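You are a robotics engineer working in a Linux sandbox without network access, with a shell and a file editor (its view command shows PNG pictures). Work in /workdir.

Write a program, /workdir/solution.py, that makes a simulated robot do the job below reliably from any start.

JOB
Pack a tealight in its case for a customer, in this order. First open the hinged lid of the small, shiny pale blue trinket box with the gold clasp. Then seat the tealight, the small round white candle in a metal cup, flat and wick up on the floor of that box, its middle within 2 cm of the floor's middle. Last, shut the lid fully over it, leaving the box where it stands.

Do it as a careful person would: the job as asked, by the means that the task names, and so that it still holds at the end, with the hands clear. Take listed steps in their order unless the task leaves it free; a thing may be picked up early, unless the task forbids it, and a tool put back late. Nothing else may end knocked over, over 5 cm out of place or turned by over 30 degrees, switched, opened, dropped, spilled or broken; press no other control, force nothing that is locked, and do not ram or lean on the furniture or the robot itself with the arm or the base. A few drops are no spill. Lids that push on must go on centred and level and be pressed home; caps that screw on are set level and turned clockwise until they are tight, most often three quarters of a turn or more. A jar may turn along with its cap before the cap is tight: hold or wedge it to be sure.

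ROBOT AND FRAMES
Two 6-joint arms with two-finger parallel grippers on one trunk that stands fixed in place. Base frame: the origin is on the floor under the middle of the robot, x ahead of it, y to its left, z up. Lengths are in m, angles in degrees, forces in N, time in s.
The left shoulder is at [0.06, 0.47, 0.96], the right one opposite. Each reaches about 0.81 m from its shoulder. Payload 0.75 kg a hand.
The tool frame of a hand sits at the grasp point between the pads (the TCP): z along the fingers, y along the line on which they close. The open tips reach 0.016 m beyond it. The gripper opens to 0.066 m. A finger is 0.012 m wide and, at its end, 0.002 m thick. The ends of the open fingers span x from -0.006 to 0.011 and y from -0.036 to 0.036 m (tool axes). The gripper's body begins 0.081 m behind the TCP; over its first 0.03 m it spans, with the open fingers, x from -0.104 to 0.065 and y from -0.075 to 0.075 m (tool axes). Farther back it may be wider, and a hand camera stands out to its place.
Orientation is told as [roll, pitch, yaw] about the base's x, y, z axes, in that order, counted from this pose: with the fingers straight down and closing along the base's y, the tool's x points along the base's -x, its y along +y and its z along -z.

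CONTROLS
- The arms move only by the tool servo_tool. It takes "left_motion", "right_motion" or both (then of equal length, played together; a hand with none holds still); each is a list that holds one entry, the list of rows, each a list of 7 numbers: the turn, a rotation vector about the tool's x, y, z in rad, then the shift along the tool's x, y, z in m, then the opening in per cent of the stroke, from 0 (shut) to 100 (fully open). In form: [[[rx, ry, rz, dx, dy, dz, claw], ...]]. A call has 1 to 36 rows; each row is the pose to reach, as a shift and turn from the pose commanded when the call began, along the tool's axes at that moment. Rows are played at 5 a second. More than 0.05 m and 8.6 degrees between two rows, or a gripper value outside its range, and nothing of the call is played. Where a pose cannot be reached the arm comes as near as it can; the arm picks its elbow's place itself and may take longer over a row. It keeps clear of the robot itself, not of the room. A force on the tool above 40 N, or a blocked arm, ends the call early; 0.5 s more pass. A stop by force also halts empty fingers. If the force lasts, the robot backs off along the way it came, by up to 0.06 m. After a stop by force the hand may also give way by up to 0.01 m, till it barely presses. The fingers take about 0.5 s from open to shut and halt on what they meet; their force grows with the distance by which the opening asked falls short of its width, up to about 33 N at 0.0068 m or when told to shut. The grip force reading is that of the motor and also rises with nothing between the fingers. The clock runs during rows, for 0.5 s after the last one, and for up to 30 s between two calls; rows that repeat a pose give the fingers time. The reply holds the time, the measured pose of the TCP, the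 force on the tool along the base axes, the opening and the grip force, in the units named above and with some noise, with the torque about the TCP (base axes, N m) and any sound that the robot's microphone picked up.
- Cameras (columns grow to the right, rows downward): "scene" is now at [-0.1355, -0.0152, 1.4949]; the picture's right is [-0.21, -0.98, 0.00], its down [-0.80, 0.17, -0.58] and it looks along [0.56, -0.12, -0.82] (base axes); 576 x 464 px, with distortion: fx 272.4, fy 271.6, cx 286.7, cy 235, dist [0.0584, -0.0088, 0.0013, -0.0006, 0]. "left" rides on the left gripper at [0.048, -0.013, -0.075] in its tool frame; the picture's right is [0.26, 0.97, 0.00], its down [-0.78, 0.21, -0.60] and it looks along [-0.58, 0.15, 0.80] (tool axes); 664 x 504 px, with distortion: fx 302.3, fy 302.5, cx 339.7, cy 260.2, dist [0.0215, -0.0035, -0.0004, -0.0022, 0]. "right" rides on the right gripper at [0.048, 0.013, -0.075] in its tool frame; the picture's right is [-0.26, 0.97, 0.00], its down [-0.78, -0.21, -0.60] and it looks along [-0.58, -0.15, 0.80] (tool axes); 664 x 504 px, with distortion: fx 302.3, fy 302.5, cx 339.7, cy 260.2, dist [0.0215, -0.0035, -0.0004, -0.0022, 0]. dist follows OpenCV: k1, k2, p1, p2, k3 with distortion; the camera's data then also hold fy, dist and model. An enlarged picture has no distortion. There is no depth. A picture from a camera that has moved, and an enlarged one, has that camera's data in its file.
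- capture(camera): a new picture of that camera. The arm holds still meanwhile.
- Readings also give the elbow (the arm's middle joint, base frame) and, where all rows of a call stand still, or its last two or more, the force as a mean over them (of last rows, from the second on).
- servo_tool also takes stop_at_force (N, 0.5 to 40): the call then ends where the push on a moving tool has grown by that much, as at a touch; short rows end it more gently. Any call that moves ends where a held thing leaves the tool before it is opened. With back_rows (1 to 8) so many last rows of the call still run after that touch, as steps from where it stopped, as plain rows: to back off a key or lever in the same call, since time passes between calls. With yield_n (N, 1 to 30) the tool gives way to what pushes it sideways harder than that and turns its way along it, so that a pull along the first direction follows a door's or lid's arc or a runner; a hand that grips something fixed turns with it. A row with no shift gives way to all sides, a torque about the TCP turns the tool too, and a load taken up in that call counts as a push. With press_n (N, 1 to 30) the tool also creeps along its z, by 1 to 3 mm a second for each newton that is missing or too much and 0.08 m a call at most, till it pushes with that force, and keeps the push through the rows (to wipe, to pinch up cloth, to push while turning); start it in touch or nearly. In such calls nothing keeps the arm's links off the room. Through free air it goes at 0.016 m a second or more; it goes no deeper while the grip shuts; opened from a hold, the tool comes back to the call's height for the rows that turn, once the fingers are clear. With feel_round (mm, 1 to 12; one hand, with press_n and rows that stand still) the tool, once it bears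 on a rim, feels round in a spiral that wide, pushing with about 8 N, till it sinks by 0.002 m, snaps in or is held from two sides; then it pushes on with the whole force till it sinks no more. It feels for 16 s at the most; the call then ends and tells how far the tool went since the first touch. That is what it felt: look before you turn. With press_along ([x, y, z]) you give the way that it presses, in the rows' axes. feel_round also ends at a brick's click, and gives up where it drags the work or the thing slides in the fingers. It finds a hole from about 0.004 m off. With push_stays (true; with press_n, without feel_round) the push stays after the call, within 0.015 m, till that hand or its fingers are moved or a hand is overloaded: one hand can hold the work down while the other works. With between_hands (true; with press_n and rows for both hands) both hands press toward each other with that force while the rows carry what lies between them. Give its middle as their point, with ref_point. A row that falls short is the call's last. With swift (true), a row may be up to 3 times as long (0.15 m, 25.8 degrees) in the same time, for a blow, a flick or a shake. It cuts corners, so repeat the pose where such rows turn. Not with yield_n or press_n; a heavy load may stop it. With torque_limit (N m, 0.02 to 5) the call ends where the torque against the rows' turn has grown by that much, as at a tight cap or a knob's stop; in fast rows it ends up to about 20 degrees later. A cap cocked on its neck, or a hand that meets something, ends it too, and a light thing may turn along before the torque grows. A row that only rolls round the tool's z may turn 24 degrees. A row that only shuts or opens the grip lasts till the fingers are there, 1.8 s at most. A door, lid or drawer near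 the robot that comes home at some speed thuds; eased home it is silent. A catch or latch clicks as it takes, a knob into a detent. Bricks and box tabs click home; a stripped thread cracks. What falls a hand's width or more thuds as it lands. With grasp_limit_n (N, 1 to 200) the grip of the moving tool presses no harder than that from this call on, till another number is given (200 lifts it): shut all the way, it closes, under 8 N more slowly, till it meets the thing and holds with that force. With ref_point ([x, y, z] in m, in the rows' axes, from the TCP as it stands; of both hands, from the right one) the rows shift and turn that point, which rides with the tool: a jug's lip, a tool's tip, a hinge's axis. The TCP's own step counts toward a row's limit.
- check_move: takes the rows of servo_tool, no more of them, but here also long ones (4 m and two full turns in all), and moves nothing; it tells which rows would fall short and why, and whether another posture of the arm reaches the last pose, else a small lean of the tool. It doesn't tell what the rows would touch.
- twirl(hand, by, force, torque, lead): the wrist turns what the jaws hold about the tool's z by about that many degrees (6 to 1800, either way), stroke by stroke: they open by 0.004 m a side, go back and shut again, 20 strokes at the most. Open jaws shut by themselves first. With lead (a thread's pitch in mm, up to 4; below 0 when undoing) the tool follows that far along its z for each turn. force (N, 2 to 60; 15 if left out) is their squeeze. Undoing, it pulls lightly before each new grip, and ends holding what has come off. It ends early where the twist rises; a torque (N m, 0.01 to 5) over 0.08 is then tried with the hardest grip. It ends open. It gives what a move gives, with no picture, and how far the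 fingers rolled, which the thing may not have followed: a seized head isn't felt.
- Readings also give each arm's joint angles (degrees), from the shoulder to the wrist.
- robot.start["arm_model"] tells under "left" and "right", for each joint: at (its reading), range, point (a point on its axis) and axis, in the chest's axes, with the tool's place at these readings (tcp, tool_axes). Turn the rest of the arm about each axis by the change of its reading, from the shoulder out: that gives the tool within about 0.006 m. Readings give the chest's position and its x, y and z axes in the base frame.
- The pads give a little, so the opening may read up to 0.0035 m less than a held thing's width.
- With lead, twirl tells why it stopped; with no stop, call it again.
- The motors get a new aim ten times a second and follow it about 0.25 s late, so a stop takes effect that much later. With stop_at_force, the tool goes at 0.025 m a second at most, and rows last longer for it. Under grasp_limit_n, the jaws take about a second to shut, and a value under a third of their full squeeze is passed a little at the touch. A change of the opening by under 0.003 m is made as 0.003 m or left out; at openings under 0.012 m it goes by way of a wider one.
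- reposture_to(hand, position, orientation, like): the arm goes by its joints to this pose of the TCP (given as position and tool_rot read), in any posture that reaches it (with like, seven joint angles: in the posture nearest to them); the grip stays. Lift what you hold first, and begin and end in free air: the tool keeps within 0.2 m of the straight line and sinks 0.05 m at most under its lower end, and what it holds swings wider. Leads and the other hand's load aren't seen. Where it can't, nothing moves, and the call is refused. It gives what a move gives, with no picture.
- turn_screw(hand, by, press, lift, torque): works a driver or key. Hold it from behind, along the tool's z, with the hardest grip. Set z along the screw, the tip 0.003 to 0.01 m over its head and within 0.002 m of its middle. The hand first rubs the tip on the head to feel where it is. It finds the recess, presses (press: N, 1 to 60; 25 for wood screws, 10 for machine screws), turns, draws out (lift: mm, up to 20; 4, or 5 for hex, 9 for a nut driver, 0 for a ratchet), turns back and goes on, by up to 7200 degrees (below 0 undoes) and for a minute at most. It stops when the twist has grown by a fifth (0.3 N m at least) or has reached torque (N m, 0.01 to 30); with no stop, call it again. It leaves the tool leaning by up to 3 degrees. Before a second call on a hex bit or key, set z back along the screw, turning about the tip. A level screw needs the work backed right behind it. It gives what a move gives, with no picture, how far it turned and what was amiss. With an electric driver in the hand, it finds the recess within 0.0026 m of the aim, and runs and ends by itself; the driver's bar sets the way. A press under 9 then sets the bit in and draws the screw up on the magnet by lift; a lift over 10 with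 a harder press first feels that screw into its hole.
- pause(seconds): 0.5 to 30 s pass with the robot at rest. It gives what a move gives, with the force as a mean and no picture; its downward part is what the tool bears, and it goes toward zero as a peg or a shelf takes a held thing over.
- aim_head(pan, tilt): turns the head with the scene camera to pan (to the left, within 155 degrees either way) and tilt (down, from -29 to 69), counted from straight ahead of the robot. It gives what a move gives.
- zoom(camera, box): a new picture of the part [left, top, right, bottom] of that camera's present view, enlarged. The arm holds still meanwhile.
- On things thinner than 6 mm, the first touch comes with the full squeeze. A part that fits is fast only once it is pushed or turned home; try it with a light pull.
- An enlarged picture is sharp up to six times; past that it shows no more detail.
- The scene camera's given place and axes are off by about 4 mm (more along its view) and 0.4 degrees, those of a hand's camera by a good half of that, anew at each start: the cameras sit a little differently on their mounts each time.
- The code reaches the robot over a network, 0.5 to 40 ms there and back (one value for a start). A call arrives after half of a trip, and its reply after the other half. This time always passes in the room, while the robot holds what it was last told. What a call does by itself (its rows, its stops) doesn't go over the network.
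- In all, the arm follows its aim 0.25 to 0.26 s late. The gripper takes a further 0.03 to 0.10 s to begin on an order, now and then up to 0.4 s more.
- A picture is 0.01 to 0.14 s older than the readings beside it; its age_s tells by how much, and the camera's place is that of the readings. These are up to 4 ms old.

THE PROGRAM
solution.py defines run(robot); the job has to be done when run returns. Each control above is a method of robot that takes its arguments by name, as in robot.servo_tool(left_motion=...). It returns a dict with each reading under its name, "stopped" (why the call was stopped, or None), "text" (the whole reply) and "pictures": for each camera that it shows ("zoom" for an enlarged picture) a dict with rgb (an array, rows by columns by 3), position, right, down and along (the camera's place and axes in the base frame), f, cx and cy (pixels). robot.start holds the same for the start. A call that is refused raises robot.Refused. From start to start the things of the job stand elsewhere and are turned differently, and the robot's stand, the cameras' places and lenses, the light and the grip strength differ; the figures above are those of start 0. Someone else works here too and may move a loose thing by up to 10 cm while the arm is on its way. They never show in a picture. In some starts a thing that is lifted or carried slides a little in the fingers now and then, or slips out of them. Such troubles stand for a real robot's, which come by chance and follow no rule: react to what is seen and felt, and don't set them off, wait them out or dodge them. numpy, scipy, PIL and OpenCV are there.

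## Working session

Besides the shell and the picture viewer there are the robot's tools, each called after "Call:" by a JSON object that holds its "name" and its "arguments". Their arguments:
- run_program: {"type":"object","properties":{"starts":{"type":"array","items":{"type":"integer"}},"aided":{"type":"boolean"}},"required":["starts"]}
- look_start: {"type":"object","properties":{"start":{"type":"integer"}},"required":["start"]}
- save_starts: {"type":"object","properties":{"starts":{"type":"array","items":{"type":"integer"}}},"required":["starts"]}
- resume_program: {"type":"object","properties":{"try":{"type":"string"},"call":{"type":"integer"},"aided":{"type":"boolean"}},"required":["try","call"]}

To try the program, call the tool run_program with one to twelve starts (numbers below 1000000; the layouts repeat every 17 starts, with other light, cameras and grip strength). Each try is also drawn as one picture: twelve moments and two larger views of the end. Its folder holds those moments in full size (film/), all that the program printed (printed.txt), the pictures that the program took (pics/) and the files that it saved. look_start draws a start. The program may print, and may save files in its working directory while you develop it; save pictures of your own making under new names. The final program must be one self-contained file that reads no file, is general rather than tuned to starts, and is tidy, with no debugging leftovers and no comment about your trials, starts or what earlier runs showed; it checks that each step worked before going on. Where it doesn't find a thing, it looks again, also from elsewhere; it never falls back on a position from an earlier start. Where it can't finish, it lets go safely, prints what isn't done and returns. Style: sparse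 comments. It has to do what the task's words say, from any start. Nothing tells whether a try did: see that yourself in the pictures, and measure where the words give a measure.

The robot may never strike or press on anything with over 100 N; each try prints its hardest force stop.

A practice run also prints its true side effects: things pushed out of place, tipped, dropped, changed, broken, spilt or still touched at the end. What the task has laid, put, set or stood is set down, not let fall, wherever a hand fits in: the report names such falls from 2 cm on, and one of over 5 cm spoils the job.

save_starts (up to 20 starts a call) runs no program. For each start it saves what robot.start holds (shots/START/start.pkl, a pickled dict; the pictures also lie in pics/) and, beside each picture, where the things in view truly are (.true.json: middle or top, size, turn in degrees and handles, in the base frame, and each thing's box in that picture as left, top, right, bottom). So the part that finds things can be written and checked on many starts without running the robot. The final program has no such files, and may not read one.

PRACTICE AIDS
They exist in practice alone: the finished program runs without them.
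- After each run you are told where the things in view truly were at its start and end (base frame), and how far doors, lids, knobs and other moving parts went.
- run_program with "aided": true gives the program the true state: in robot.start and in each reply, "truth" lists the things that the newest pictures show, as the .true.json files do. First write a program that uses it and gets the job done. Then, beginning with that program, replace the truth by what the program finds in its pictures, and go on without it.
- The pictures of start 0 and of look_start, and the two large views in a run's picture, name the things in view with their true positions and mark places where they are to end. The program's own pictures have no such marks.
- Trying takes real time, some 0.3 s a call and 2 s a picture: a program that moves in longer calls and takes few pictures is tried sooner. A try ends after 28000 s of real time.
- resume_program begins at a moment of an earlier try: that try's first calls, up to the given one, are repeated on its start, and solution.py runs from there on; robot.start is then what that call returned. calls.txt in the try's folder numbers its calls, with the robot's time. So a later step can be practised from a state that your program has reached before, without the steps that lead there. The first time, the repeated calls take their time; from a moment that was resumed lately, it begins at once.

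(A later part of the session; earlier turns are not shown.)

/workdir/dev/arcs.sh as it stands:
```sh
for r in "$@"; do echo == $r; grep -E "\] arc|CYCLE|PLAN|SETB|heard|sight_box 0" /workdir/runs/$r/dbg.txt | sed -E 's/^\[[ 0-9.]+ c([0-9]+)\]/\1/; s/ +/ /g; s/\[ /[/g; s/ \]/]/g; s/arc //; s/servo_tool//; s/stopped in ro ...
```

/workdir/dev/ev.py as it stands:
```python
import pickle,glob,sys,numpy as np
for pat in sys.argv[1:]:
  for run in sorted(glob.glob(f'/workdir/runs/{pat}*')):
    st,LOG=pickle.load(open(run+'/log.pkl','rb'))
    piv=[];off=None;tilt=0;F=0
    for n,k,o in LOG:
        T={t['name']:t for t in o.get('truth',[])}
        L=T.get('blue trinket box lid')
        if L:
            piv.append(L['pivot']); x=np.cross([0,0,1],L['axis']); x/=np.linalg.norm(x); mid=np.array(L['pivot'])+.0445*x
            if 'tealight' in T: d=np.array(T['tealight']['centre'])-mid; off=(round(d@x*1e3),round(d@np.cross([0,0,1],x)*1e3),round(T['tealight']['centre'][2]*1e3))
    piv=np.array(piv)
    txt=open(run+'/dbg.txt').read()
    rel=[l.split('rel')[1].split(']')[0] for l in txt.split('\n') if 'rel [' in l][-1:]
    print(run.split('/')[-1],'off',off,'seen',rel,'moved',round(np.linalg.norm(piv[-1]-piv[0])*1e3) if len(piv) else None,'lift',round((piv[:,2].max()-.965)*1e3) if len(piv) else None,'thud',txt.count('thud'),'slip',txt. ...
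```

Call:
{"name": "run_program", "arguments": {"starts": [58,70,75,66,76,77,69,71,74,80], "aided": true}}

```text
start 58: the program ran to its end; ended at 209 s after 95 calls; force stops 0; side effects: none; picture: runs/020_start58/film.png
truly, at the start (base frame, m): blue trinket box lid middle [0.454, -0.083, 0.971], turned to -0.0 degrees (shut 0.0, open 105.0); tealight middle [0.365, 0.212, 0.928], turned -147.0 degrees; blue trinket box middle [0.454, -0.083, 0.942], turned 176.0 degrees; purple gift box lid middle [0.605, 0.17, 1.036], turned to 0.1 degrees (shut 0.0, open 115.0); gift box middle [0.611, 0.17, 0.977], turned -90.0 degrees
truly, at the end (base frame, m): blue trinket box lid middle [0.456, -0.086, 0.971], turned to -0.0 degrees (shut 0.0, open 105.0); trinket blue top [0.456, -0.086, 0.925], turned 177.0 degrees; orange-handled panda mug middle [0.623, 0.345, 0.96], turned -90.0 degrees; sponge middle [0.62, -0.3, 0.936]; artificial tulip middle [0.636, 0.766, 0.935], turned -90.0 degrees; purple gift box lid middle [0.605, 0.17, 1.036], turned to 0.1 degrees (shut 0.0, open 115.0)
truly, parts that move: blue trinket box lid turns from 0 (shut) to 105 (open) degrees: -0 at the start, -0 to 97.7 on the way, -0 at the end; purple gift box lid turns from 0 (shut) to 115 (open) degrees: 0.1 at the start, 0.1 to 0.1 on the way, 0.1 at the end; spray bottle trigger turns from 0 (shut) to 20 (open) degrees: -0 at the start, -0 to -0 on the way, -0 at the end
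The tealight is packed and the lid is shut.

start 70: the program ran to its end; ended at 199 s after 92 calls; force stops 0; side effects: none; picture: runs/020_start70/film.png
truly, at the start (base frame, m): blue trinket box lid middle [0.409, -0.07, 0.971], turned to -0.0 degrees (shut 0.0, open 105.0); tealight middle [0.408, 0.28, 0.928], turned -149.0 degrees; blue trinket box middle [0.409, -0.07, 0.942], turned 144.0 degrees; purple gift box lid middle [0.658, 0.17, 1.036], turned to 0.1 degrees (shut 0.0, open 115.0)
truly, at the end (base frame, m): blue trinket box lid middle [0.407, -0.07, 0.971], turned to -0.0 degrees (shut 0.0, open 105.0); tealight middle [0.406, -0.069, 0.933], turned -6.0 degrees; trinket blue top [0.407, -0.07, 0.925], turned 145.0 degrees; orange-handled panda mug middle [0.676, 0.345, 0.96], turned -90.0 degrees
truly, parts that move: blue trinket box lid turns from 0 (shut) to 105 (open) degrees: -0 at the start, -0 to 105 on the way, -0 at the end; purple gift box lid turns from 0 (shut) to 115 (open) degrees: 0.1 at the start, 0.1 to 0.1 on the way, 0.1 at the end
The tealight is packed and the lid is shut.

start 75: the program ran to its end; ended at 246 s after 115 calls; force stops 0; side effects: none; picture: runs/020_start75/film.png
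truly, at the start (base frame, m): blue trinket box lid middle [0.454, -0.083, 0.971], turned to -0.0 degrees (shut 0.0, open 105.0); tealight middle [0.365, 0.212, 0.928], turned -147.0 degrees; blue trinket box middle [0.454, -0.083, 0.942], turned 176.0 degrees; purple gift box lid middle [0.605, 0.17, 1.036], turned to 0.1 degrees (shut 0.0, open 115.0); gift box middle [0.611, 0.17, 0.977], turned -90.0 degrees
truly, at the end (base frame, m): blue trinket box lid middle [0.458, -0.094, 0.971], turned to -0.0 degrees (shut 0.0, open 105.0); tealight middle [0.46, -0.093, 0.933], turned 98.0 degrees; trinket blue top [0.458, -0.094, 0.925], turned 174.0 degrees; orange-handled panda mug middle [0.623, 0.345, 0.96], turned -90.0 degrees; sponge middle [0.62, -0.3, 0.936]; artificial tulip middle [0.636, 0.766, 0.935], turned -90.0 degrees; purple gift box lid middle [0.605, 0.17, 1.036], turned to 0.1 degrees (shut 0.0, open 115.0)
truly, parts that move: blue trinket box lid turns from 0 (shut) to 105 (open) degrees: -0 at the start, -0 to 105 on the way, -0 at the end; purple gift box lid turns from 0 (shut) to 115 (open) degrees: 0.1 at the start, 0.1 to 0.1 on the way, 0.1 at the end; spray bottle trigger turns from 0 (shut) to 20 (open) degrees: -0 at the start, -0 to -0 on the way, -0 at the end
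Setback: stopped in row 17 (left hand): the held thing left the tool; the commanded pose is now the measured one.
The tealight is packed and the lid is shut.

start 66: the program ran to its end; ended at 155 s after 70 calls; force stops 0; side effects: none; picture: runs/020_start66/film.png
truly, at the start (base frame, m): blue trinket box lid middle [0.362, 0.062, 0.971], turned to -0.0 degrees (shut 0.0, open 105.0); tealight middle [0.316, 0.325, 0.928], turned 131.0 degrees; trinket blue top [0.362, 0.062, 0.925], turned -69.0 degrees; blue trinket box middle [0.362, 0.062, 0.942], turned -69.0 degrees; purple gift box lid middle [0.58, 0.22, 1.036], turned to 0.1 degrees (shut 0.0, open 115.0); gift box middle [0.586, 0.22, 0.977], turned -90.0 degrees; orange-handled panda mug middle [0.598, 0.395, 0.96], turned -90.0 degrees; water jug middle [0.7, -0.51, 1.005], turned 110.0 degrees; sponge middle [0.62, -0.25, 0.936]
truly, at the end (base frame, m): blue trinket box lid middle [0.363, 0.063, 0.971], turned to -0.0 degrees (shut 0.0, open 105.0); orange-handled panda mug middle [0.598, 0.395, 0.96], turned -90.0 degrees; purple gift box lid middle [0.58, 0.22, 1.036], turned to 0.1 degrees (shut 0.0, open 115.0); gift box middle [0.586, 0.22, 0.977], turned -90.0 degrees; water jug middle [0.7, -0.51, 1.005], turned 110.0 degrees
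truly, parts that move: blue trinket box lid turns from 0 (shut) to 105 (open) degrees: -0 at the start, -0 to 105 on the way, -0 at the end; purple gift box lid turns from 0 (shut) to 115 (open) degrees: 0.1 at the start, 0.1 to 0.1 on the way, 0.1 at the end
The tealight is packed and the lid is shut.

start 76: the program ran to its end; ended at 180 s after 84 calls; force stops 0; side effects: none; picture: runs/020_start76/film.png
truly, at the start (base frame, m): blue trinket box lid middle [0.355, 0.08, 0.971], turned to -0.0 degrees (shut 0.0, open 105.0); tealight middle [0.376, 0.221, 0.928], turned 21.0 degrees; blue trinket box middle [0.355, 0.08, 0.942], turned 137.0 degrees; purple gift box lid middle [0.649, 0.272, 1.036], turned to 0.1 degrees (shut 0.0, open 115.0); water jug middle [0.7, -0.51, 1.005], turned 110.0 degrees; gift box middle [0.655, 0.272, 0.977], turned -90.0 degrees; sponge middle [0.62, -0.25, 0.936]
truly, at the end (base frame, m): blue trinket box lid middle [0.356, 0.08, 0.971], turned to -0.0 degrees (shut 0.0, open 105.0); purple gift box lid middle [0.649, 0.272, 1.036], turned to 0.1 degrees (shut 0.0, open 115.0); orange-handled panda mug middle [0.667, 0.447, 0.96], turned -90.0 degrees; water jug middle [0.7, -0.51, 1.005], turned 110.0 degrees
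truly, parts that move: blue trinket box lid turns from 0 (shut) to 105 (open) degrees: -0 at the start, -0 to 105 on the way, -0 at the end; purple gift box lid turns from 0 (shut) to 115 (open) degrees: 0.1 at the start, 0.1 to 0.1 on the way, 0.1 at the end
Setback: stopped in row 19 (left hand): the held thing left the tool; the commanded pose is now the measured one.
The tealight is packed and the lid is shut.

start 77: the program ran to its end; ended at 147 s after 73 calls; force stops 0; side effects: none; picture: runs/020_start77/film.png
truly, at the start (base frame, m): blue trinket box lid middle [0.423, -0.012, 0.971], turned to -0.0 degrees (shut 0.0, open 105.0); tealight middle [0.488, 0.242, 0.928], turned -158.0 degrees; blue trinket box middle [0.423, -0.012, 0.942], turned -127.0 degrees; purple gift box lid middle [0.632, 0.17, 1.036], turned to 0.1 degrees (shut 0.0, open 115.0); gift box middle [0.638, 0.17, 0.977], turned -90.0 degrees; orange-handled panda mug middle [0.65, 0.345, 0.96], turned -90.0 degrees
truly, at the end (base frame, m): blue trinket box lid middle [0.427, -0.015, 0.971], turned to -0.0 degrees (shut 0.0, open 105.0); orange-handled panda mug middle [0.65, 0.345, 0.96], turned -90.0 degrees
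truly, parts that move: blue trinket box lid turns from 0 (shut) to 105 (open) degrees: -0 at the start, -0 to 100.6 on the way, -0 at the end; purple gift box lid turns from 0 (shut) to 115 (open) degrees: 0.1 at the start, 0.1 to 0.1 on the way, 0.1 at the end; spray bottle trigger turns from 0 (shut) to 20 (open) degrees: -0 at the start, -0 to -0 on the way, -0 at the end
The tealight is packed and the lid is shut.

start 69: the program ran to its end; ended at 144 s after 68 calls; force stops 0; side effects: none; picture: runs/020_start69/film.png
truly, at the start (base frame, m): blue trinket box lid middle [0.457, -0.035, 0.971], turned to -0.0 degrees (shut 0.0, open 105.0); tealight middle [0.584, 0.269, 0.928], turned -102.0 degrees; blue trinket box middle [0.457, -0.035, 0.942], turned -107.0 degrees
truly, at the end (base frame, m): blue trinket box lid middle [0.459, -0.035, 0.971], turned to -0.0 degrees (shut 0.0, open 105.0)
truly, parts that move: blue trinket box lid turns from 0 (shut) to 105 (open) degrees: -0 at the start, -0 to 105 on the way, -0 at the end; purple gift box lid turns from 0 (shut) to 115 (open) degrees: 0.1 at the start, 0.1 to 0.1 on the way, 0.1 at the end; spray bottle trigger turns from 0 (shut) to 20 (open) degrees: -0 at the start, -0 to -0 on the way, -0 at the end
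The tealight is packed and the lid is shut.

start 71: the program ran to its end; ended at 148 s after 70 calls; force stops 0; side effects: none; picture: runs/020_start71/film.png
truly, at the start (base frame, m): blue trinket box lid middle [0.448, -0.008, 0.971], turned to -0.0 degrees (shut 0.0, open 105.0); tealight middle [0.295, 0.07, 0.928], turned -174.0 degrees; blue trinket box middle [0.448, -0.008, 0.942], turned -144.0 degrees; purple gift box lid middle [0.597, 0.17, 1.036], turned to 0.1 degrees (shut 0.0, open 115.0); gift box middle [0.603, 0.17, 0.977], turned -90.0 degrees
truly, at the end (base frame, m): blue trinket box lid middle [0.448, -0.007, 0.971], turned to -0.0 degrees (shut 0.0, open 105.0); orange-handled panda mug middle [0.615, 0.345, 0.96], turned -90.0 degrees; sponge middle [0.62, -0.3, 0.936]; purple gift box lid middle [0.597, 0.17, 1.036], turned to 0.1 degrees (shut 0.0, open 115.0); artificial tulip middle [0.636, 0.766, 0.935], turned -90.0 degrees
truly, parts that move: blue trinket box lid turns from 0 (shut) to 105 (open) degrees: -0 at the start, -0 to 102.8 on the way, -0 at the end; purple gift box lid turns from 0 (shut) to 115 (open) degrees: 0.1 at the start, 0.1 to 0.1 on the way, 0.1 at the end; spray bottle trigger turns from 0 (shut) to 20 (open) degrees: -0 at the start, -0 to -0 on the way, -0 at the end
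The tealight is packed and the lid is shut.

start 74: the program ran to its end; ended at 202 s after 95 calls; force stops 1, the hardest at 40 N; side effects: none; picture: runs/020_start74/film.png
truly, at the start (base frame, m): blue trinket box lid middle [0.388, -0.066, 0.971], turned to -0.0 degrees (shut 0.0, open 105.0); tealight middle [0.402, 0.273, 0.928], turned 149.0 degrees; blue trinket box middle [0.388, -0.066, 0.942], turned 158.0 degrees; purple gift box lid middle [0.642, 0.22, 1.036], turned to 0.1 degrees (shut 0.0, open 115.0); gift box middle [0.648, 0.22, 0.977], turned -90.0 degrees
truly, at the end (base frame, m): blue trinket box lid middle [0.388, -0.068, 0.971], turned to -0.0 degrees (shut 0.0, open 105.0); orange-handled panda mug middle [0.66, 0.395, 0.96], turned -90.0 degrees; purple gift box lid middle [0.642, 0.22, 1.036], turned to 0.1 degrees (shut 0.0, open 115.0)
truly, parts that move: blue trinket box lid turns from 0 (shut) to 105 (open) degrees: -0 at the start, -0 to 105 on the way, -0 at the end; purple gift box lid turns from 0 (shut) to 115 (open) degrees: 0.1 at the start, 0.1 to 0.1 on the way, 0.1 at the end; spray bottle trigger turns from 0 (shut) to 20 (open) degrees: -0 at the start, -0 to -0 on the way, -0 at the end
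Setback: stopped in row 4 (left hand): the force on the tool passed its limit at 40 N (the readings are from after the stop); the commanded pose is now the measured one.
The tealight is packed and the lid is shut.

start 80: the program ran to its end; ended at 141 s after 66 calls; force stops 0; side effects: none; picture: runs/020_start80/film.png
truly, at the start (base frame, m): blue trinket box lid middle [0.375, -0.08, 0.971], turned to -0.0 degrees (shut 0.0, open 105.0); tealight middle [0.328, 0.115, 0.928], turned -98.0 degrees; blue trinket box middle [0.375, -0.08, 0.942], turned -158.0 degrees; purple gift box lid middle [0.563, 0.12, 1.036], turned to 0.1 degrees (shut 0.0, open 115.0); gift box middle [0.569, 0.12, 0.977], turned -90.0 degrees; orange-handled panda mug middle [0.581, 0.295, 0.96], turned -90.0 degrees; sponge middle [0.57, -0.35, 0.936]
truly, at the end (base frame, m): blue trinket box lid middle [0.376, -0.083, 0.971], turned to -0.0 degrees (shut 0.0, open 105.0); tealight middle [0.38, -0.089, 0.933], turned 161.0 degrees; trinket blue top [0.376, -0.083, 0.925], turned -158.0 degrees; sponge middle [0.57, -0.35, 0.936]; artificial tulip middle [0.586, 0.716, 0.935], turned -90.0 degrees; orange-handled panda mug middle [0.581, 0.295, 0.96], turned -90.0 degrees; spray bottle trigger middle [0.693, -0.38, 1.145], turned to -0.0 degrees (shut 0.0, open 20.0); water jug middle [0.65, -0.61, 1.005], turned 110.0 degrees; taper candle middle [0.661, 0.552, 0.931], turned 4.0 degrees
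truly, parts that move: blue trinket box lid turns from 0 (shut) to 105 (open) degrees: -0 at the start, -0 to 105 on the way, -0 at the end; purple gift box lid turns from 0 (shut) to 115 (open) degrees: 0.1 at the start, 0.1 to 0.1 on the way, 0.1 at the end; spray bottle trigger turns from 0 (shut) to 20 (open) degrees: -0 at the start, -0 to -0 on the way, -0 at the end
The tealight is packed and the lid is shut.
```

```bash
cd /workdir/dev; python3 ev.py 020; for s in 74 75 76; do grep -B7 -A2 "SETBACK" ../runs/020_start$s/dbg.txt | sed -E 's/array\(//g; s/ +/ /g; s/\[ /[/g' | cut -c1-170; echo; done
```

```text
020_start58 off (-2, 1, 933) seen [' [-0.9  1.7  5. '] moved 5 lift 0 thud 0 slip 0 sb 0
020_start66 off (-4, 2, 933) seen [' [-4.8  1.2  5. '] moved 2 lift 0 thud 1 slip 0 sb 0
020_start69 off (-9, 4, 933) seen [' [-4.1  4.8  5. '] moved 2 lift 0 thud 1 slip 0 sb 0
020_start70 off (1, 2, 933) seen [' [0.3 0.9 5. '] moved 2 lift 0 thud 0 slip 0 sb 0
020_start71 off (-6, 1, 933) seen [' [-2.3  0.7  5. '] moved 0 lift 0 thud 0 slip 0 sb 0
020_start74 off (1, -1, 933) seen [' [ 1.7 -0.6  5. '] moved 2 lift 1 thud 0 slip 1 sb 1
020_start75 off (1, -1, 933) seen [' [ 0.8 -1.3  5. '] moved 11 lift 0 thud 1 slip 1 sb 1
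020_start76 off (2, 0, 933) seen [' [0.7 0.3 5. '] moved 1 lift 0 thud 1 slip 1 sb 1
020_start77 off (-3, 3, 933) seen [' [-1.   3.3  5. '] moved 5 lift 0 thud 0 slip 0 sb 0
020_start80 off (-7, -1, 933) seen [' [-5.  -1.3  5. '] moved 3 lift 0 thud 0 slip 0 sb 0
[86.8 c41] sight_load 0.97/38 wick 0.72 ([5.7, 0.2, 14.3]), [-19.3, 0.2, -54. ])) gap 0.0367
[86.8 c41] sight_box 0 0.93/59 lid 104.8 2.4 l shift [1.2 -0.8 0.3] dq [0.9 0.2 -0.1 -1.9 -0.5 -0.2]
[86.8 c41] PLAN left 17 [-105.2 26.4 2.9 5.9 0.5 -2.5] stretch 0.595
[89.0 c42] follow 0.012 miss [-0.3 -0.3 -1.5] z 967.7 dq [-0.1 -0.3 0.9 0.1 -0.7 0.1] gap 0.0367 F [-16.7, 23.5, -5.9]
[90.5 c43] follow 0.005 miss [-0.1 -0.9 3.8] z 952.5 dq [-0. 0.4 -1.5 -0.1 0.9 -0.5] gap 0.0367 F [-19.9, 28.5, -1.6]
[92.4 c44] open 0.046 0.0458
[93.7 c45] !! servo_tool stopped in row 4 (left hand): the force on the tool passed its limit at 40 N (the readings are from after the stop); the commanded pose is now th
[93.7 c45] SETBACK stopped in row 4 (left hand): the force on the tool passed its limit at 40 N (the readings are from after the stop); the commanded pose is now the meas
[94.8 c46] open 0.046 0.0458
[100.7 c49] box_near 0.77/208 lid 104.6 ([391.9, -73.2, 920. ]), 68.4)

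[20.0 c13] survey left 7
[26.8 c16] sight_box 0 0.80/74 lid 0.0 0.8 l shift [-7.2 5.8 -0.8] dq [-0.4 -0.5 0.4 -0.7 -1. 0.3]
[26.8 c16] PLAN left 7 [40.3 61.6 84.9 -0.2 5.3 180. ] stretch 0.586
[28.5 c17] follow 0.012 miss [0.1 0.3 -0.3] z 980.0 dq [-0. -0.2 0.3 0.1 -0.3 -0. ] gap 0.0461 F [-19.3, 19.5, -3.9]
[29.4 c18] follow 0.012 miss [0.1 0.6 -0.1] z 980.1 dq [0.1 -0. 0.1 -0.2 0.1 0.2] gap 0.0461 F [-22.7, 20.3, -5.8]
[32.4 c19] grip left 0.0239 3.0
[36.5 c20] !! servo_tool stopped in row 17 (left hand): the held thing left the tool; the commanded pose is now the measured one ['heard: thud']
[36.5 c20] SETBACK stopped in row 17 (left hand): the held thing left the tool; the commanded pose is now the measured one
[36.5 c20] follow 0.012 miss [7.8 82. -15.5] z 1048.2 dq [5.7 -9. 4.4 32.7 15.6 -25.4] gap 0.0097 F [-3.7, 4.1, -2.8]
[38.3 c21] open 0.046 0.0456

[21.6 c14] sight_box 0 0.68/75 lid 0.0 1.5 l shift [-2.2 3.5 -0.3] dq [0.3 -0.6 -0.2 -0.9 -0.2 1.8]
[21.6 c14] PLAN left -1 [26.7 28.8 30.5 1.6 0.9 180. ] stretch 0.573
[23.3 c15] follow 0.012 miss [0.8 2. -1.3] z 980.2 dq [0.2 0. 0.2 0.2 0. 0.1] gap 0.046 F [7.1, -3.9, 6.2]
[24.3 c16] follow 0.012 miss [-1.1 0.6 -0.9] z 980.5 dq [-0. -0. 0.2 0.1 0.1 -0.2] gap 0.046 F [7.7, -5.4, -3.5]
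[25.2 c17] follow 0.012 miss [-0. -0.9 0.9] z 982.4 dq [-0. -0.2 0.2 -0.1 -0.4 -0.1] gap 0.046 F [4.7, -2.5, -4.2]
[28.2 c18] grip left 0.024 3.0
[32.8 c19] !! servo_tool stopped in row 19 (left hand): the held thing left the tool; the commanded pose is now the measured one ['heard: thud']
[32.8 c19] SETBACK stopped in row 19 (left hand): the held thing left the tool; the commanded pose is now the measured one
[32.8 c19] follow 0.012 miss [50.4 53.5 -10.5] z 1062.0 dq [8.2 -0.1 1.7 1.3 3.5 8.2] gap 0.0057 F [2.2, -1.6, 1.8]
[34.3 c20] open 0.046 0.0464
```

```bash
cd /workdir/dev; python3 - <<'E'
import pickle,numpy as np
st,LOG=pickle.load(open('/workdir/runs/020_start76/log.pkl','rb'))
g,s=LOG[17][1],LOG[18][1]
print(g.keys(),s.keys(),len(s['left_motion'][0]))
open('/workdir/solution.py','w').write(f'''
import numpy as np, cv2
from scipy.spatial.transform import Rotation as R
G={g!r}
S={s!r}
def run(robot):
    robot.servo_tool(**G)
    rows=np.array(S['left_motion'][0]); R0=R.identity(); p0=np.zeros(3); ims=[]
    def look():
        ims.append(cv2.resize((255*(robot.capture(camera='left')['pictures']['left']['rgb'][140:290,250:450,::-1]/255.)**.6).astype('u1'),None,fx=2,fy=2,interpolation=cv2.INTER_CUBIC))
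    look()
    for a,b in ((0,8),(8,11),(11,13),(13,15),(15,17),(17,19),(19,23)):
        r=rows[a:b].copy(); Q=R.from_rotvec(r[:,:3]); r[:,:3]=(R0.inv()*Q).as_rotvec(); r[:,3:6]=R0.inv().apply(r[:,3:6]-p0)
        R0,p0=Q[-1],rows[b-1,3:6]
        o=robot.servo_tool(left_motion=[r.tolist()]); look()
        t=[t for t in o['truth'] if t['name']=='blue trinket box lid'][0]
        print(b,t['now'],t['pivot'],o['left_finger_gap'],o['left_finger_force'],o['stopped'] and 'STOP')
    cv2.imwrite('seq.jpg',np.vstack([np.hstack(ims[:4]),np.hstack(ims[4:])]))
''')
E
```

```text
dict_keys(['left_motion', 'grasp_limit_n']) dict_keys(['left_motion']) 34
```

Call:
{"name": "resume_program", "arguments": {"try": "020_start76", "call": 17, "aided": true}}

```text
start 76: the program ran to its end; ended at 38 s after 16 calls; force stops 0; side effects: none; picture: runs/021_start76/film.png
truly, at the start (base frame, m): blue trinket box lid middle [0.355, 0.08, 0.971], turned to -0.0 degrees (shut 0.0, open 105.0); tealight middle [0.376, 0.221, 0.928], turned 21.0 degrees; blue trinket box middle [0.355, 0.08, 0.942], turned 137.0 degrees; purple gift box lid middle [0.649, 0.272, 1.036], turned to 0.1 degrees (shut 0.0, open 115.0); water jug middle [0.7, -0.51, 1.005], turned 110.0 degrees; gift box middle [0.655, 0.272, 0.977], turned -90.0 degrees; sponge middle [0.62, -0.25, 0.936]
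truly, at the end (base frame, m): blue trinket box lid middle [0.356, 0.08, 0.971], turned to -0.0 degrees (shut 0.0, open 105.0); tealight middle [0.376, 0.221, 0.928], turned 21.0 degrees; blue trinket box middle [0.355, 0.08, 0.942], turned 137.0 degrees; purple gift box lid middle [0.649, 0.272, 1.036], turned to 0.1 degrees (shut 0.0, open 115.0); gift box middle [0.655, 0.272, 0.977], turned -90.0 degrees; sponge middle [0.62, -0.25, 0.936]; water jug middle [0.7, -0.51, 1.005], turned 110.0 degrees
truly, parts that move: blue trinket box lid turns from 0 (shut) to 105 (open) degrees: -0 at the start, -0 to 51.4 on the way, -0 at the end; purple gift box lid turns from 0 (shut) to 115 (open) degrees: 0.1 at the start, 0.1 to 0.1 on the way, 0.1 at the end
8 11.1 [0.325, 0.048, 0.965] 0.0238 2.7 None
11 22.1 [0.325, 0.047, 0.965] 0.0238 2.5 None
13 30.5 [0.325, 0.047, 0.965] 0.0238 2.9 None
15 40.1 [0.325, 0.047, 0.965] 0.0238 3.5 None
17 51.4 [0.325, 0.047, 0.965] 0.0238 2.3 None
19 -0.0 [0.325, 0.047, 0.965] 0.0 5.8 STOP
23 -0.0 [0.325, 0.047, 0.965] 0.0 6.4 None
```

View /workdir/runs/021_start76/seq.jpg

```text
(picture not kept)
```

```bash
cd /workdir/dev; cat mk.sh; wc -l p1.py p2.py p3.py p4.py; cat p1.py
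```

```text
#!/bin/bash
# mk.sh [final] : assemble solution.py
cd /workdir/dev
if [ "$1" = final ]; then cat p1.py p2.py p3.py p4.py > ../solution.py; else cat p1.py p2.py p3.py p4.py dbg.py $1 > ../solution.py; fi
python3 -m py_compile ../solution.py && wc -l ../solution.py
  380 p1.py
  191 p2.py
  225 p3.py
  368 p4.py
 1164 total
"""Open the trinket box, seat the tealight on its floor and shut the lid.

Lengths are in metres and angles in degrees. The box's frame has its origin under
the middle of the box, x toward the clasp and z up.
"""
from collections import namedtuple
from itertools import product

import cv2
import numpy as np
from scipy import ndimage
from scipy.spatial.transform import Rotation

COUNTER = 0.92
WORK_MIDDLE, WORK_HALF = np.array([0.47, 0.05, COUNTER]), (0.27, 0.45)
UP = np.array([0.0, 0.0, 1.0])
FINGERS_DOWN = np.diag([-1.0, 1.0, -1.0])
STROKE = 0.066
PAD = np.array([0.003, 0.0, 0.0135])

BOX = np.array([0.0425, 0.060, 0.045])
WALL = 0.0045
FLOOR = 0.005
HINGE = np.array([-0.0445, 0.0, 0.045])
LID_OPEN = 105.0
TAB = np.array([0.0535, 0.0, 0.048])
TAB_WIDTH = 0.024
CANDLE_RADIUS = 0.019
CANDLE_HEIGHT = 0.016
RELEASE_GAP = 0.046
PINCH_FORCE, GRIP_FORCE = 3, 14
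TRIES = 12

Part = namedtuple("Part", "centre axes half rounding blue")
Fit = namedtuple("Fit", "position axes lid score seen")
Plan = namedtuple("Plan", "cost arm x position axes")


class Setback(Exception):
    """A step did not work out and may be tried again."""


class Slip(Setback):
    """What was held has left the pads."""


def turn(order, *angles):
    angles = np.stack(np.broadcast_arrays(*angles), -1)
    flat = Rotation.from_euler(order, angles.reshape(-1, len(order)), degrees=True)
    return flat.as_matrix().reshape(angles.shape[:-1] + (3, 3))


def tool_axes(yaw, tilt, roll=0.0):
    return turn("ZYX", yaw, -tilt, roll) @ FINGERS_DOWN


def length(v):
    return np.linalg.norm(v, axis=-1)


def unit(v):
    return v / (length(v)[..., None] + 1e-12)


def ring(count):
    a = np.arange(count) * 2 * np.pi / count
    return np.c_[np.cos(a), np.sin(a), 0 * a]


# ---------------------------------------------------------------- shapes

def box_parts(lid):
    """Body, lid, the lid's gold plate and the clasp, as rounded blocks."""
    swing = turn("Y", -lid)

    def on_lid(centre, half, rounding, blue):
        return Part(HINGE + swing @ (centre - HINGE), swing, np.array(half), rounding, blue)

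    return [Part(UP * BOX[2] / 2, np.eye(3), BOX * [1, 1, 0.5], 0.004, True),
            on_lid((0, 0, 0.052), (0.0412, 0.0587, 0.0046), 0.004, True),
            on_lid((0, 0, 0.0464), (0.0428, 0.0607, 0.0012), 0, False),
            on_lid((0.0495, 0, 0.0481), (0.0078, TAB_WIDTH / 2, 0.0025), 0, False)]


def block_distance(points, centre, half):
    q = np.abs(points - centre) - half
    return length(np.maximum(q, 0)) + np.minimum(q.max(-1), 0)


def ray_depths(parts, eye, points):
    """Where the rays from the eye enter each part; 1 is at the points themselves."""
    depths = []
    for part in parts:
        start, ray = (eye - part.centre) @ part.axes, (points - eye) @ part.axes + 1e-12
        half = part.half - 0.3 * part.rounding
        a, b = (-half - start) / ray, (half - start) / ray
        enter, leave = np.minimum(a, b).max(1), np.maximum(a, b).min(1)
        depths.append(np.where((enter < leave) & (enter > 0), enter, np.inf))
    return np.array(depths)


def silhouette(part, eye, spacing=0.003):
    eye, core = (eye - part.centre) @ part.axes, part.half - part.rounding
    points, normals = [np.zeros((0, 3))], [np.zeros((0, 3))]
    for a, i, j in ((0, 1, 2), (1, 2, 0), (2, 0, 1)):
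        count = int(2 * (core[a] - 0.001) / spacing)
        for si, sj in ((-1, -1), (-1, 1), (1, -1), (1, 1)):
            if count < 2 or (si * eye[i] > part.half[i]) == (sj * eye[j] > part.half[j]):
                continue
            edge, out = np.zeros((count, 3)), np.zeros(3)
            edge[:, a] = (np.arange(count) - (count - 1) / 2) * spacing
            edge[:, i], edge[:, j] = si * core[i], sj * core[j]
            out[i], out[j] = eye[j] - edge[0, j], edge[0, i] - eye[i]
            out = unit(out) * np.sign(out[i] * si + out[j] * sj)
            points.append(edge + part.rounding * out)
            normals.append(np.tile(out, (count, 1)))
    return part.centre + np.vstack(points) @ part.axes.T, np.vstack(normals) @ part.axes.T


def box_edges(eye, lid):
    """Visible borders between blue, background and gold: points, normals away from the bluer side, parts."""
    parts = box_parts(lid)
    outlines = [silhouette(part, eye) for part in parts]
    points, normals = (np.vstack(column) for column in zip(*outlines))
    owner = np.repeat(np.arange(len(parts)), [len(p) for p, _ in outlines])
    own = owner, np.arange(len(owner))
    inside, on, beside = (ray_depths(parts, eye, points + step * normals) for step in (-0.001, 0, 0.0012))
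    inside[own], on[own], beside[own] = np.minimum(inside[own], 1), np.inf, np.inf
    blue = np.array([1 if part.blue else -1 for part in parts])
    side = np.sign(blue[inside.argmin(0)] - blue[beside.argmin(0)] * np.isfinite(beside.min(0)))
    keep = (on.min(0) > 0.99) & (side != 0)
    if lid < 20:
        keep &= (owner > 0) | (points[:, 2] < BOX[2] - 0.006)
    return points[keep], (normals * side[:, None])[keep], owner[keep]


def finger_corners(gap, side, depths):
    """Corners of a finger's cross-sections at these distances from its tip."""
    d = np.asarray(depths)
    front = np.interp(d, [0, 0.05, 0.062, 0.072], [0.0085, 0.019, 0.031, 0.024])
    back = np.interp(d, [0, 0.065, 0.072], [-0.0017, -0.027, -0.02])
    inner, outer = gap / 2 + np.minimum(0.1 * d, 0.004), gap / 2 + np.minimum(0.002 + 0.4 * d, 0.027)
    return np.stack([np.c_[x, side * y, 0.016 - d]
                     for x, y in ((front, outer), (back, inner), (front, inner), (back, outer))])


def block_frame(low, high, spacing=0.011):
    ticks = [np.linspace(a, b, int(np.ceil((b - a) / spacing)) + 1) for a, b in zip(low, high)]
    grid = np.stack(np.meshgrid(*ticks, indexing="ij"), -1).reshape(-1, 3)
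    return grid[(np.isclose(grid, low) | np.isclose(grid, high)).sum(1) >= 2]


HAND_BODY = np.vstack([
    block_frame((-0.035, -0.077, -0.103), (0.022, 0.077, -0.073)),
    block_frame((0.038, -0.022, -0.093), (0.064, 0.022, -0.069), 0.022),
    block_frame((-0.105, -0.024, -0.135), (-0.085, 0.024, -0.092), 0.024),
    block_frame((-0.085, -0.022, -0.135), (-0.040, 0.022, -0.107), 0.015),
    block_frame((-0.040, -0.030, -0.230), (0.030, 0.030, -0.110), 0.030)])


def hand_points(gap):
    fingers = [finger_corners(gap, side, np.arange(0, 0.09, 0.006)).reshape(-1, 3) for side in (-1, 1)]
    return np.vstack(fingers + [HAND_BODY])


# ---------------------------------------------------------------- pictures

class View:
    """A picture with its camera."""

    def __init__(self, picture):
        self.rgb = np.ascontiguousarray(picture["rgb"])
        self.eye = np.array(picture["position"], float)
        self.axes = np.array([picture[k] for k in ("right", "down", "along")], float).T
        self.focal = np.array([picture["f"], picture.get("fy", picture["f"])])
        self.middle = np.array([picture["cx"], picture["cy"]])
        self.dist = picture.get("dist", np.zeros(5))
        self.size = np.array(self.rgb.shape[1::-1])
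        self.hidden = np.zeros(self.rgb.shape[:2], np.float32)
        smooth = cv2.GaussianBlur(self.rgb.astype(np.float32), (0, 0), 0.8)
        red, green, blue = np.moveaxis(smooth, 2, 0)
        self.logs = np.log(smooth + 20)
        self.blueness = (blue - red) / (blue + red + 30)
        self.goldlessness = self.blueness + 0.25 * self.logs[..., 2]
        self.whiteness = np.log(np.minimum(red, blue) + 20)
        self.darkness = -np.log((red + green + blue) / 3 + 20)

    def project(self, points):
        local = (points - self.eye) @ self.axes
        x, y = np.moveaxis(np.clip(local[..., :2] / np.maximum(local[..., 2:], 1e-3), -3, 3), -1, 0)
        k1, k2, p1, p2, k3 = self.dist
        r2 = np.minimum(x * x + y * y, 3)
        radial = 1 + k1 * r2 + k2 * r2 ** 2 + k3 * r2 ** 3
        bent = np.stack([x * radial + 2 * p1 * x * y + p2 * (r2 + 2 * x * x),
                         y * radial + 2 * p2 * x * y + p1 * (r2 + 2 * y * y)], -1)
        return bent * self.focal + self.middle

    def pixels_per_metre(self, point):
        return self.focal[0] / ((point - self.eye) @ self.axes[:, 2])

    def read(self, image, points, outside=np.nan):
        return pixel_values(image, self.project(points), outside)

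    def colours(self, points):
        return np.stack([self.read(self.logs[..., c], points, 0) for c in range(3)], -1)

    def open_at(self, points):
        return self.read(self.hidden, points, 1.0) < 0.5


def pixel_values(image, pixels, outside=np.nan):
    return ndimage.map_coordinates(image, [pixels[..., 1], pixels[..., 0]], order=1, cval=outside)


def outline_mask(view, shapes, margin):
    mask = np.zeros(view.hidden.shape, np.uint8)
    for points in shapes:
        cv2.fillConvexPoly(mask, cv2.convexHull(np.round(view.project(points)).astype(np.int32)), 1)
    disc = cv2.getStructuringElement(cv2.MORPH_ELLIPSE, (2 * margin + 1,) * 2)
    return cv2.dilate(mask, disc).astype(np.float32)


def match_edges(view, images, which, points, normals, reach):
    """The steepest fall of the image within reach of each model edge: pixel, normal, height."""
    at = view.project(points)
    along = view.project(points + 0.001 * unit(np.cross(normals, points - view.eye))) - at
    across = unit(along[:, ::-1] * [-1, 1])
    across *= np.sign(((view.project(points + 0.001 * normals) - at) * across).sum(1))[:, None]
    steps = np.arange(-reach - 2, reach + 2.1, 0.5)
    line = at[:, None] + steps[:, None] * across[:, None]
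    values = np.choose(which[:, None], [pixel_values(image, line) for image in images])
    values[pixel_values(view.hidden, line, 1.0) > 0.01] = np.nan
    fall, steps = np.nan_to_num(values[:, :-6] - values[:, 6:]), steps[3:-3]
    k = np.clip((fall * np.exp(-0.5 * (steps / reach) ** 2)).argmax(1), 1, len(steps) - 2)
    a, b, c = (fall[np.arange(len(at)), k + i] for i in (-1, 0, 1))
    offset = steps[k] + 0.5 * np.clip((a - c) / (2 * np.minimum(a - 2 * b + c, -1e-6)), -1, 1)
    return at + offset[:, None] * across, across, b


def fit_edges(view, images, edges, position, axes, lid, pivot, doubt, reaches, contrast):
    """Move a model onto the picture's edges.

    edges(eye, lid) gives points, normals, weights, which ride on the lid and which image shows them.
    doubt is the prior spread of the shift, of the turn about the pivot and of the lid's angle.
    """
    doubt, x = np.asarray(doubt, float), np.zeros(7)

    def pose():
        spin = Rotation.from_rotvec(x[3:6], degrees=True).as_matrix()
        return pivot + x[:3] + spin @ (position - pivot), spin @ axes

    for reach in reaches:
        p, R = pose()
        angle = lid + x[6]
        points, normals, trust, riding, which = edges((view.eye - p) @ R, angle)
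        if len(points) < 8:
            return Fit(p, R, angle, 0.0, 0.0)
        seen = view.open_at(p + points @ R.T)
        target, across, fall = match_edges(view, images, which, p + points @ R.T, normals @ R.T, reach)
        weight = seen * trust * np.clip((fall / contrast - 0.25) / 0.75, 0, 1)
        for _ in range(3):
            p, R = pose()
            sweep = np.radians(np.cross(points - HINGE, [0, 1, 0])) * riding[:, None] @ R.T
            world = p + points @ R.T + sweep * (lid + x[6] - angle)
            at = view.project(world)
            miss = ((target - at) * across).sum(1)
            slope = np.stack([((view.project(world + 1e-4 * e) - at) * across).sum(1) / 1e-4
                              for e in np.eye(3)], 1)
            J = np.c_[slope, np.radians(np.cross(world - pivot - x[:3], slope)), (slope * sweep).sum(1)] * doubt
            w = weight / (1 + (4 * miss / reach) ** 2) / (1 + reach / 2) ** 2
            x += doubt * np.linalg.solve(J.T @ (J * w[:, None]) + np.eye(7),
                                         J.T @ (w * miss) - x / (doubt + 1e-12))
    good = (weight * (np.abs(miss) < reach / 2)).sum()
    return Fit(*pose(), lid + x[6], good / (trust[seen].sum() + 1), trust[seen].sum())


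def fit_rigid(view, image, points, normals, position, axes, doubt, reaches, contrast):
    none = np.zeros(len(points), int)
    edges = points, normals, none + 1, none, none
    return fit_edges(view, [image], lambda *_: edges, position, axes, 0, position, doubt + [0], reaches, contrast)


def fit_box(view, position, axes, lid, pivot, doubt, reaches):
    def edges(eye, angle):
        points, normals, owner = box_edges(eye, angle)
        # Seen at a low angle, the shiny walls and the top of the open lid mirror the counter.
        mirrors = (owner == 0) & (points[:, 2] < BOX[2] - 0.006)
        if lid > 20:
            top = turn("Y", -angle)[:, 2]
            rise = unit(eye - points) @ top
            mirrors |= (owner == 1) & ((points - HINGE) @ top > 0.009) & (rise > 0) & (rise < 0.35)
        trust = np.where(mirrors, 0.2, np.where(owner > 1, 0.6, 1.0))
        return points, normals, trust, owner > 0, ((owner > 1) & (lid > 20)).astype(int)

    return fit_edges(view, [view.blueness, view.goldlessness], edges, position, axes, lid, pivot, doubt, reaches, 0.12)


def fit_candle(view, top, axes, doubt, reaches):
    """Fit the rim of the tealight, where the colour of its wax ends."""
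    out = ring(60)
    wax = np.median(view.colours(top + 0.008 * out), 0)
    change = view.logs - wax
    likeness = -length(change - 0.85 * change.mean(2, keepdims=True))
    return fit_rigid(view, likeness, out * CANDLE_RADIUS, out, top, axes, doubt, reaches, 0.06)


def plan_grid(middle, half, step):
    ticks = [np.arange(m - h, m + h, step) for m, h in zip(middle, half)]
    return np.stack(np.meshgrid(*ticks, [middle[2]], indexing="ij"), -1)[:, :, 0]


def peaks(score, size, count):
    score = np.nan_to_num(score, nan=-9)
    found = np.argwhere((score == ndimage.maximum_filter(score, size)) & (score > -9))
    return [tuple(k) for k in found[np.argsort(-score[tuple(found.T)])[:count]]]


def box_guesses(view, middle, half, lid):
    """Poses of the box in an overview, the likeliest first."""
    grid = plan_grid(middle + UP * (0.045 if lid < 20 else 0.06), half, 0.005)
    blue = np.nan_to_num(view.read(view.blueness, grid), nan=-0.2)
    blob = ndimage.gaussian_filter(blue, 5) - 0.7 * ndimage.gaussian_filter(blue, 18)
    fits = []
    for k in peaks(blob, 17, 3):
        for yaw in range(0, 360, 30):
            axes = turn("Z", yaw)
            guess = np.r_[grid[k][:2], middle[2]] + axes[:, 0] * (0 if lid < 20 else 0.015)
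            fits.append(fit_box(view, guess, axes, lid, guess, [0.05, 0.05, 0.008, 0, 0, 40, 0], (18, 14, 10, 6, 4, 3)))
    return sorted(fits, key=lambda fit: -fit.score)


def clasp_contrast(view, position, axes):
    """How clearly the three free edges of the shut lid's clasp show."""
    def step(first, last, normal):
        across = np.linspace(-0.003, 0.003, 7)[:, None, None] * normal
        colours = view.colours(position + (np.linspace(first, last, 6) + across) @ axes.T)
        return length(colours[2:] - colours[:-2]).mean(1).max()

    left, right = (step((0.05, y, 0.05), (0.055, y, 0.05), (0, 1, 0)) for y in (TAB_WIDTH / 2, -TAB_WIDTH / 2))
    return left * right * step((0.0573, -0.009, 0.05), (0.0573, 0.009, 0.05), (1, 0, 0))


def candle_guesses(view, middle, half, count=4):
    """Places at the height of middle where a white disc of the tealight's size shows."""
    step = 0.002
    grid = plan_grid(middle, half, step)
    white = ndimage.gaussian_filter(np.nan_to_num(view.read(view.whiteness, grid), nan=4.5), 0.8)
    warm = ndimage.gaussian_filter(np.nan_to_num(view.read(view.blueness, grid), nan=-0.2), 0.8)

    def falls(image):
        def shifted(v):
            return ndimage.shift(image, -np.round(v[:2] / step), order=0, mode="nearest")
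        return np.array([shifted(v * 0.013) - shifted(v * 0.023) for v in ring(16)])

    inside = ndimage.uniform_filter(white, 11)
    uneven = np.sqrt(np.maximum(ndimage.uniform_filter(white ** 2, 11) - inside ** 2, 0))
    rim = np.sort(np.minimum(falls(white), 0.4), 0)[2:10].mean(0) + np.clip(falls(warm), 0, 0.1).mean(0)
    score = np.where(view.open_at(grid), rim - uneven, np.nan)
    return [grid[k] for k in peaks(score, 15, count) if score[k] > 0.04]


def wick_contrast(view, top, axes):
    """How much darker the darkest spot near the middle is than the wax around it."""
    spots = plan_grid(np.array([0, 0, 0.001]), (0.005, 0.005), 0.0004).reshape(-1, 3)
    wax = view.read(view.whiteness, top + ring(24) * 0.011 @ axes.T, 0)
    return np.median(wax) - view.read(view.whiteness, top + spots @ axes.T, 9).min()


def bare_counter(view, around):
    """Pixels of the evenly coloured top that surrounds this point, soft shadows included."""
    logs = np.log(cv2.GaussianBlur(view.rgb.astype(np.float32), (0, 0), 1.3) + 10)
    tint = logs - logs.mean(2, keepdims=True)
    crisp = np.abs(logs - cv2.GaussianBlur(logs, (0, 0), 2)).max(2)
    crisp = ndimage.grey_closing(crisp, 3) + np.hypot(*np.gradient(tint, axis=(0, 1))).max(2)
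    near = np.clip(view.project(around + ring(90) * 0.13).astype(int), 0, view.size - 1)
    usual = np.median(tint[near[:, 1], near[:, 0]], 0)
    plain = ndimage.binary_opening((crisp < 0.028) & (length(tint - usual) < 0.16), np.ones((5, 5)))
    labels = ndimage.label(plain)[0]
    votes = np.bincount(labels[near[:, 1], near[:, 0]], minlength=2)
    return ndimage.binary_dilation(labels == votes[1:].argmax() + 1, iterations=3)
```

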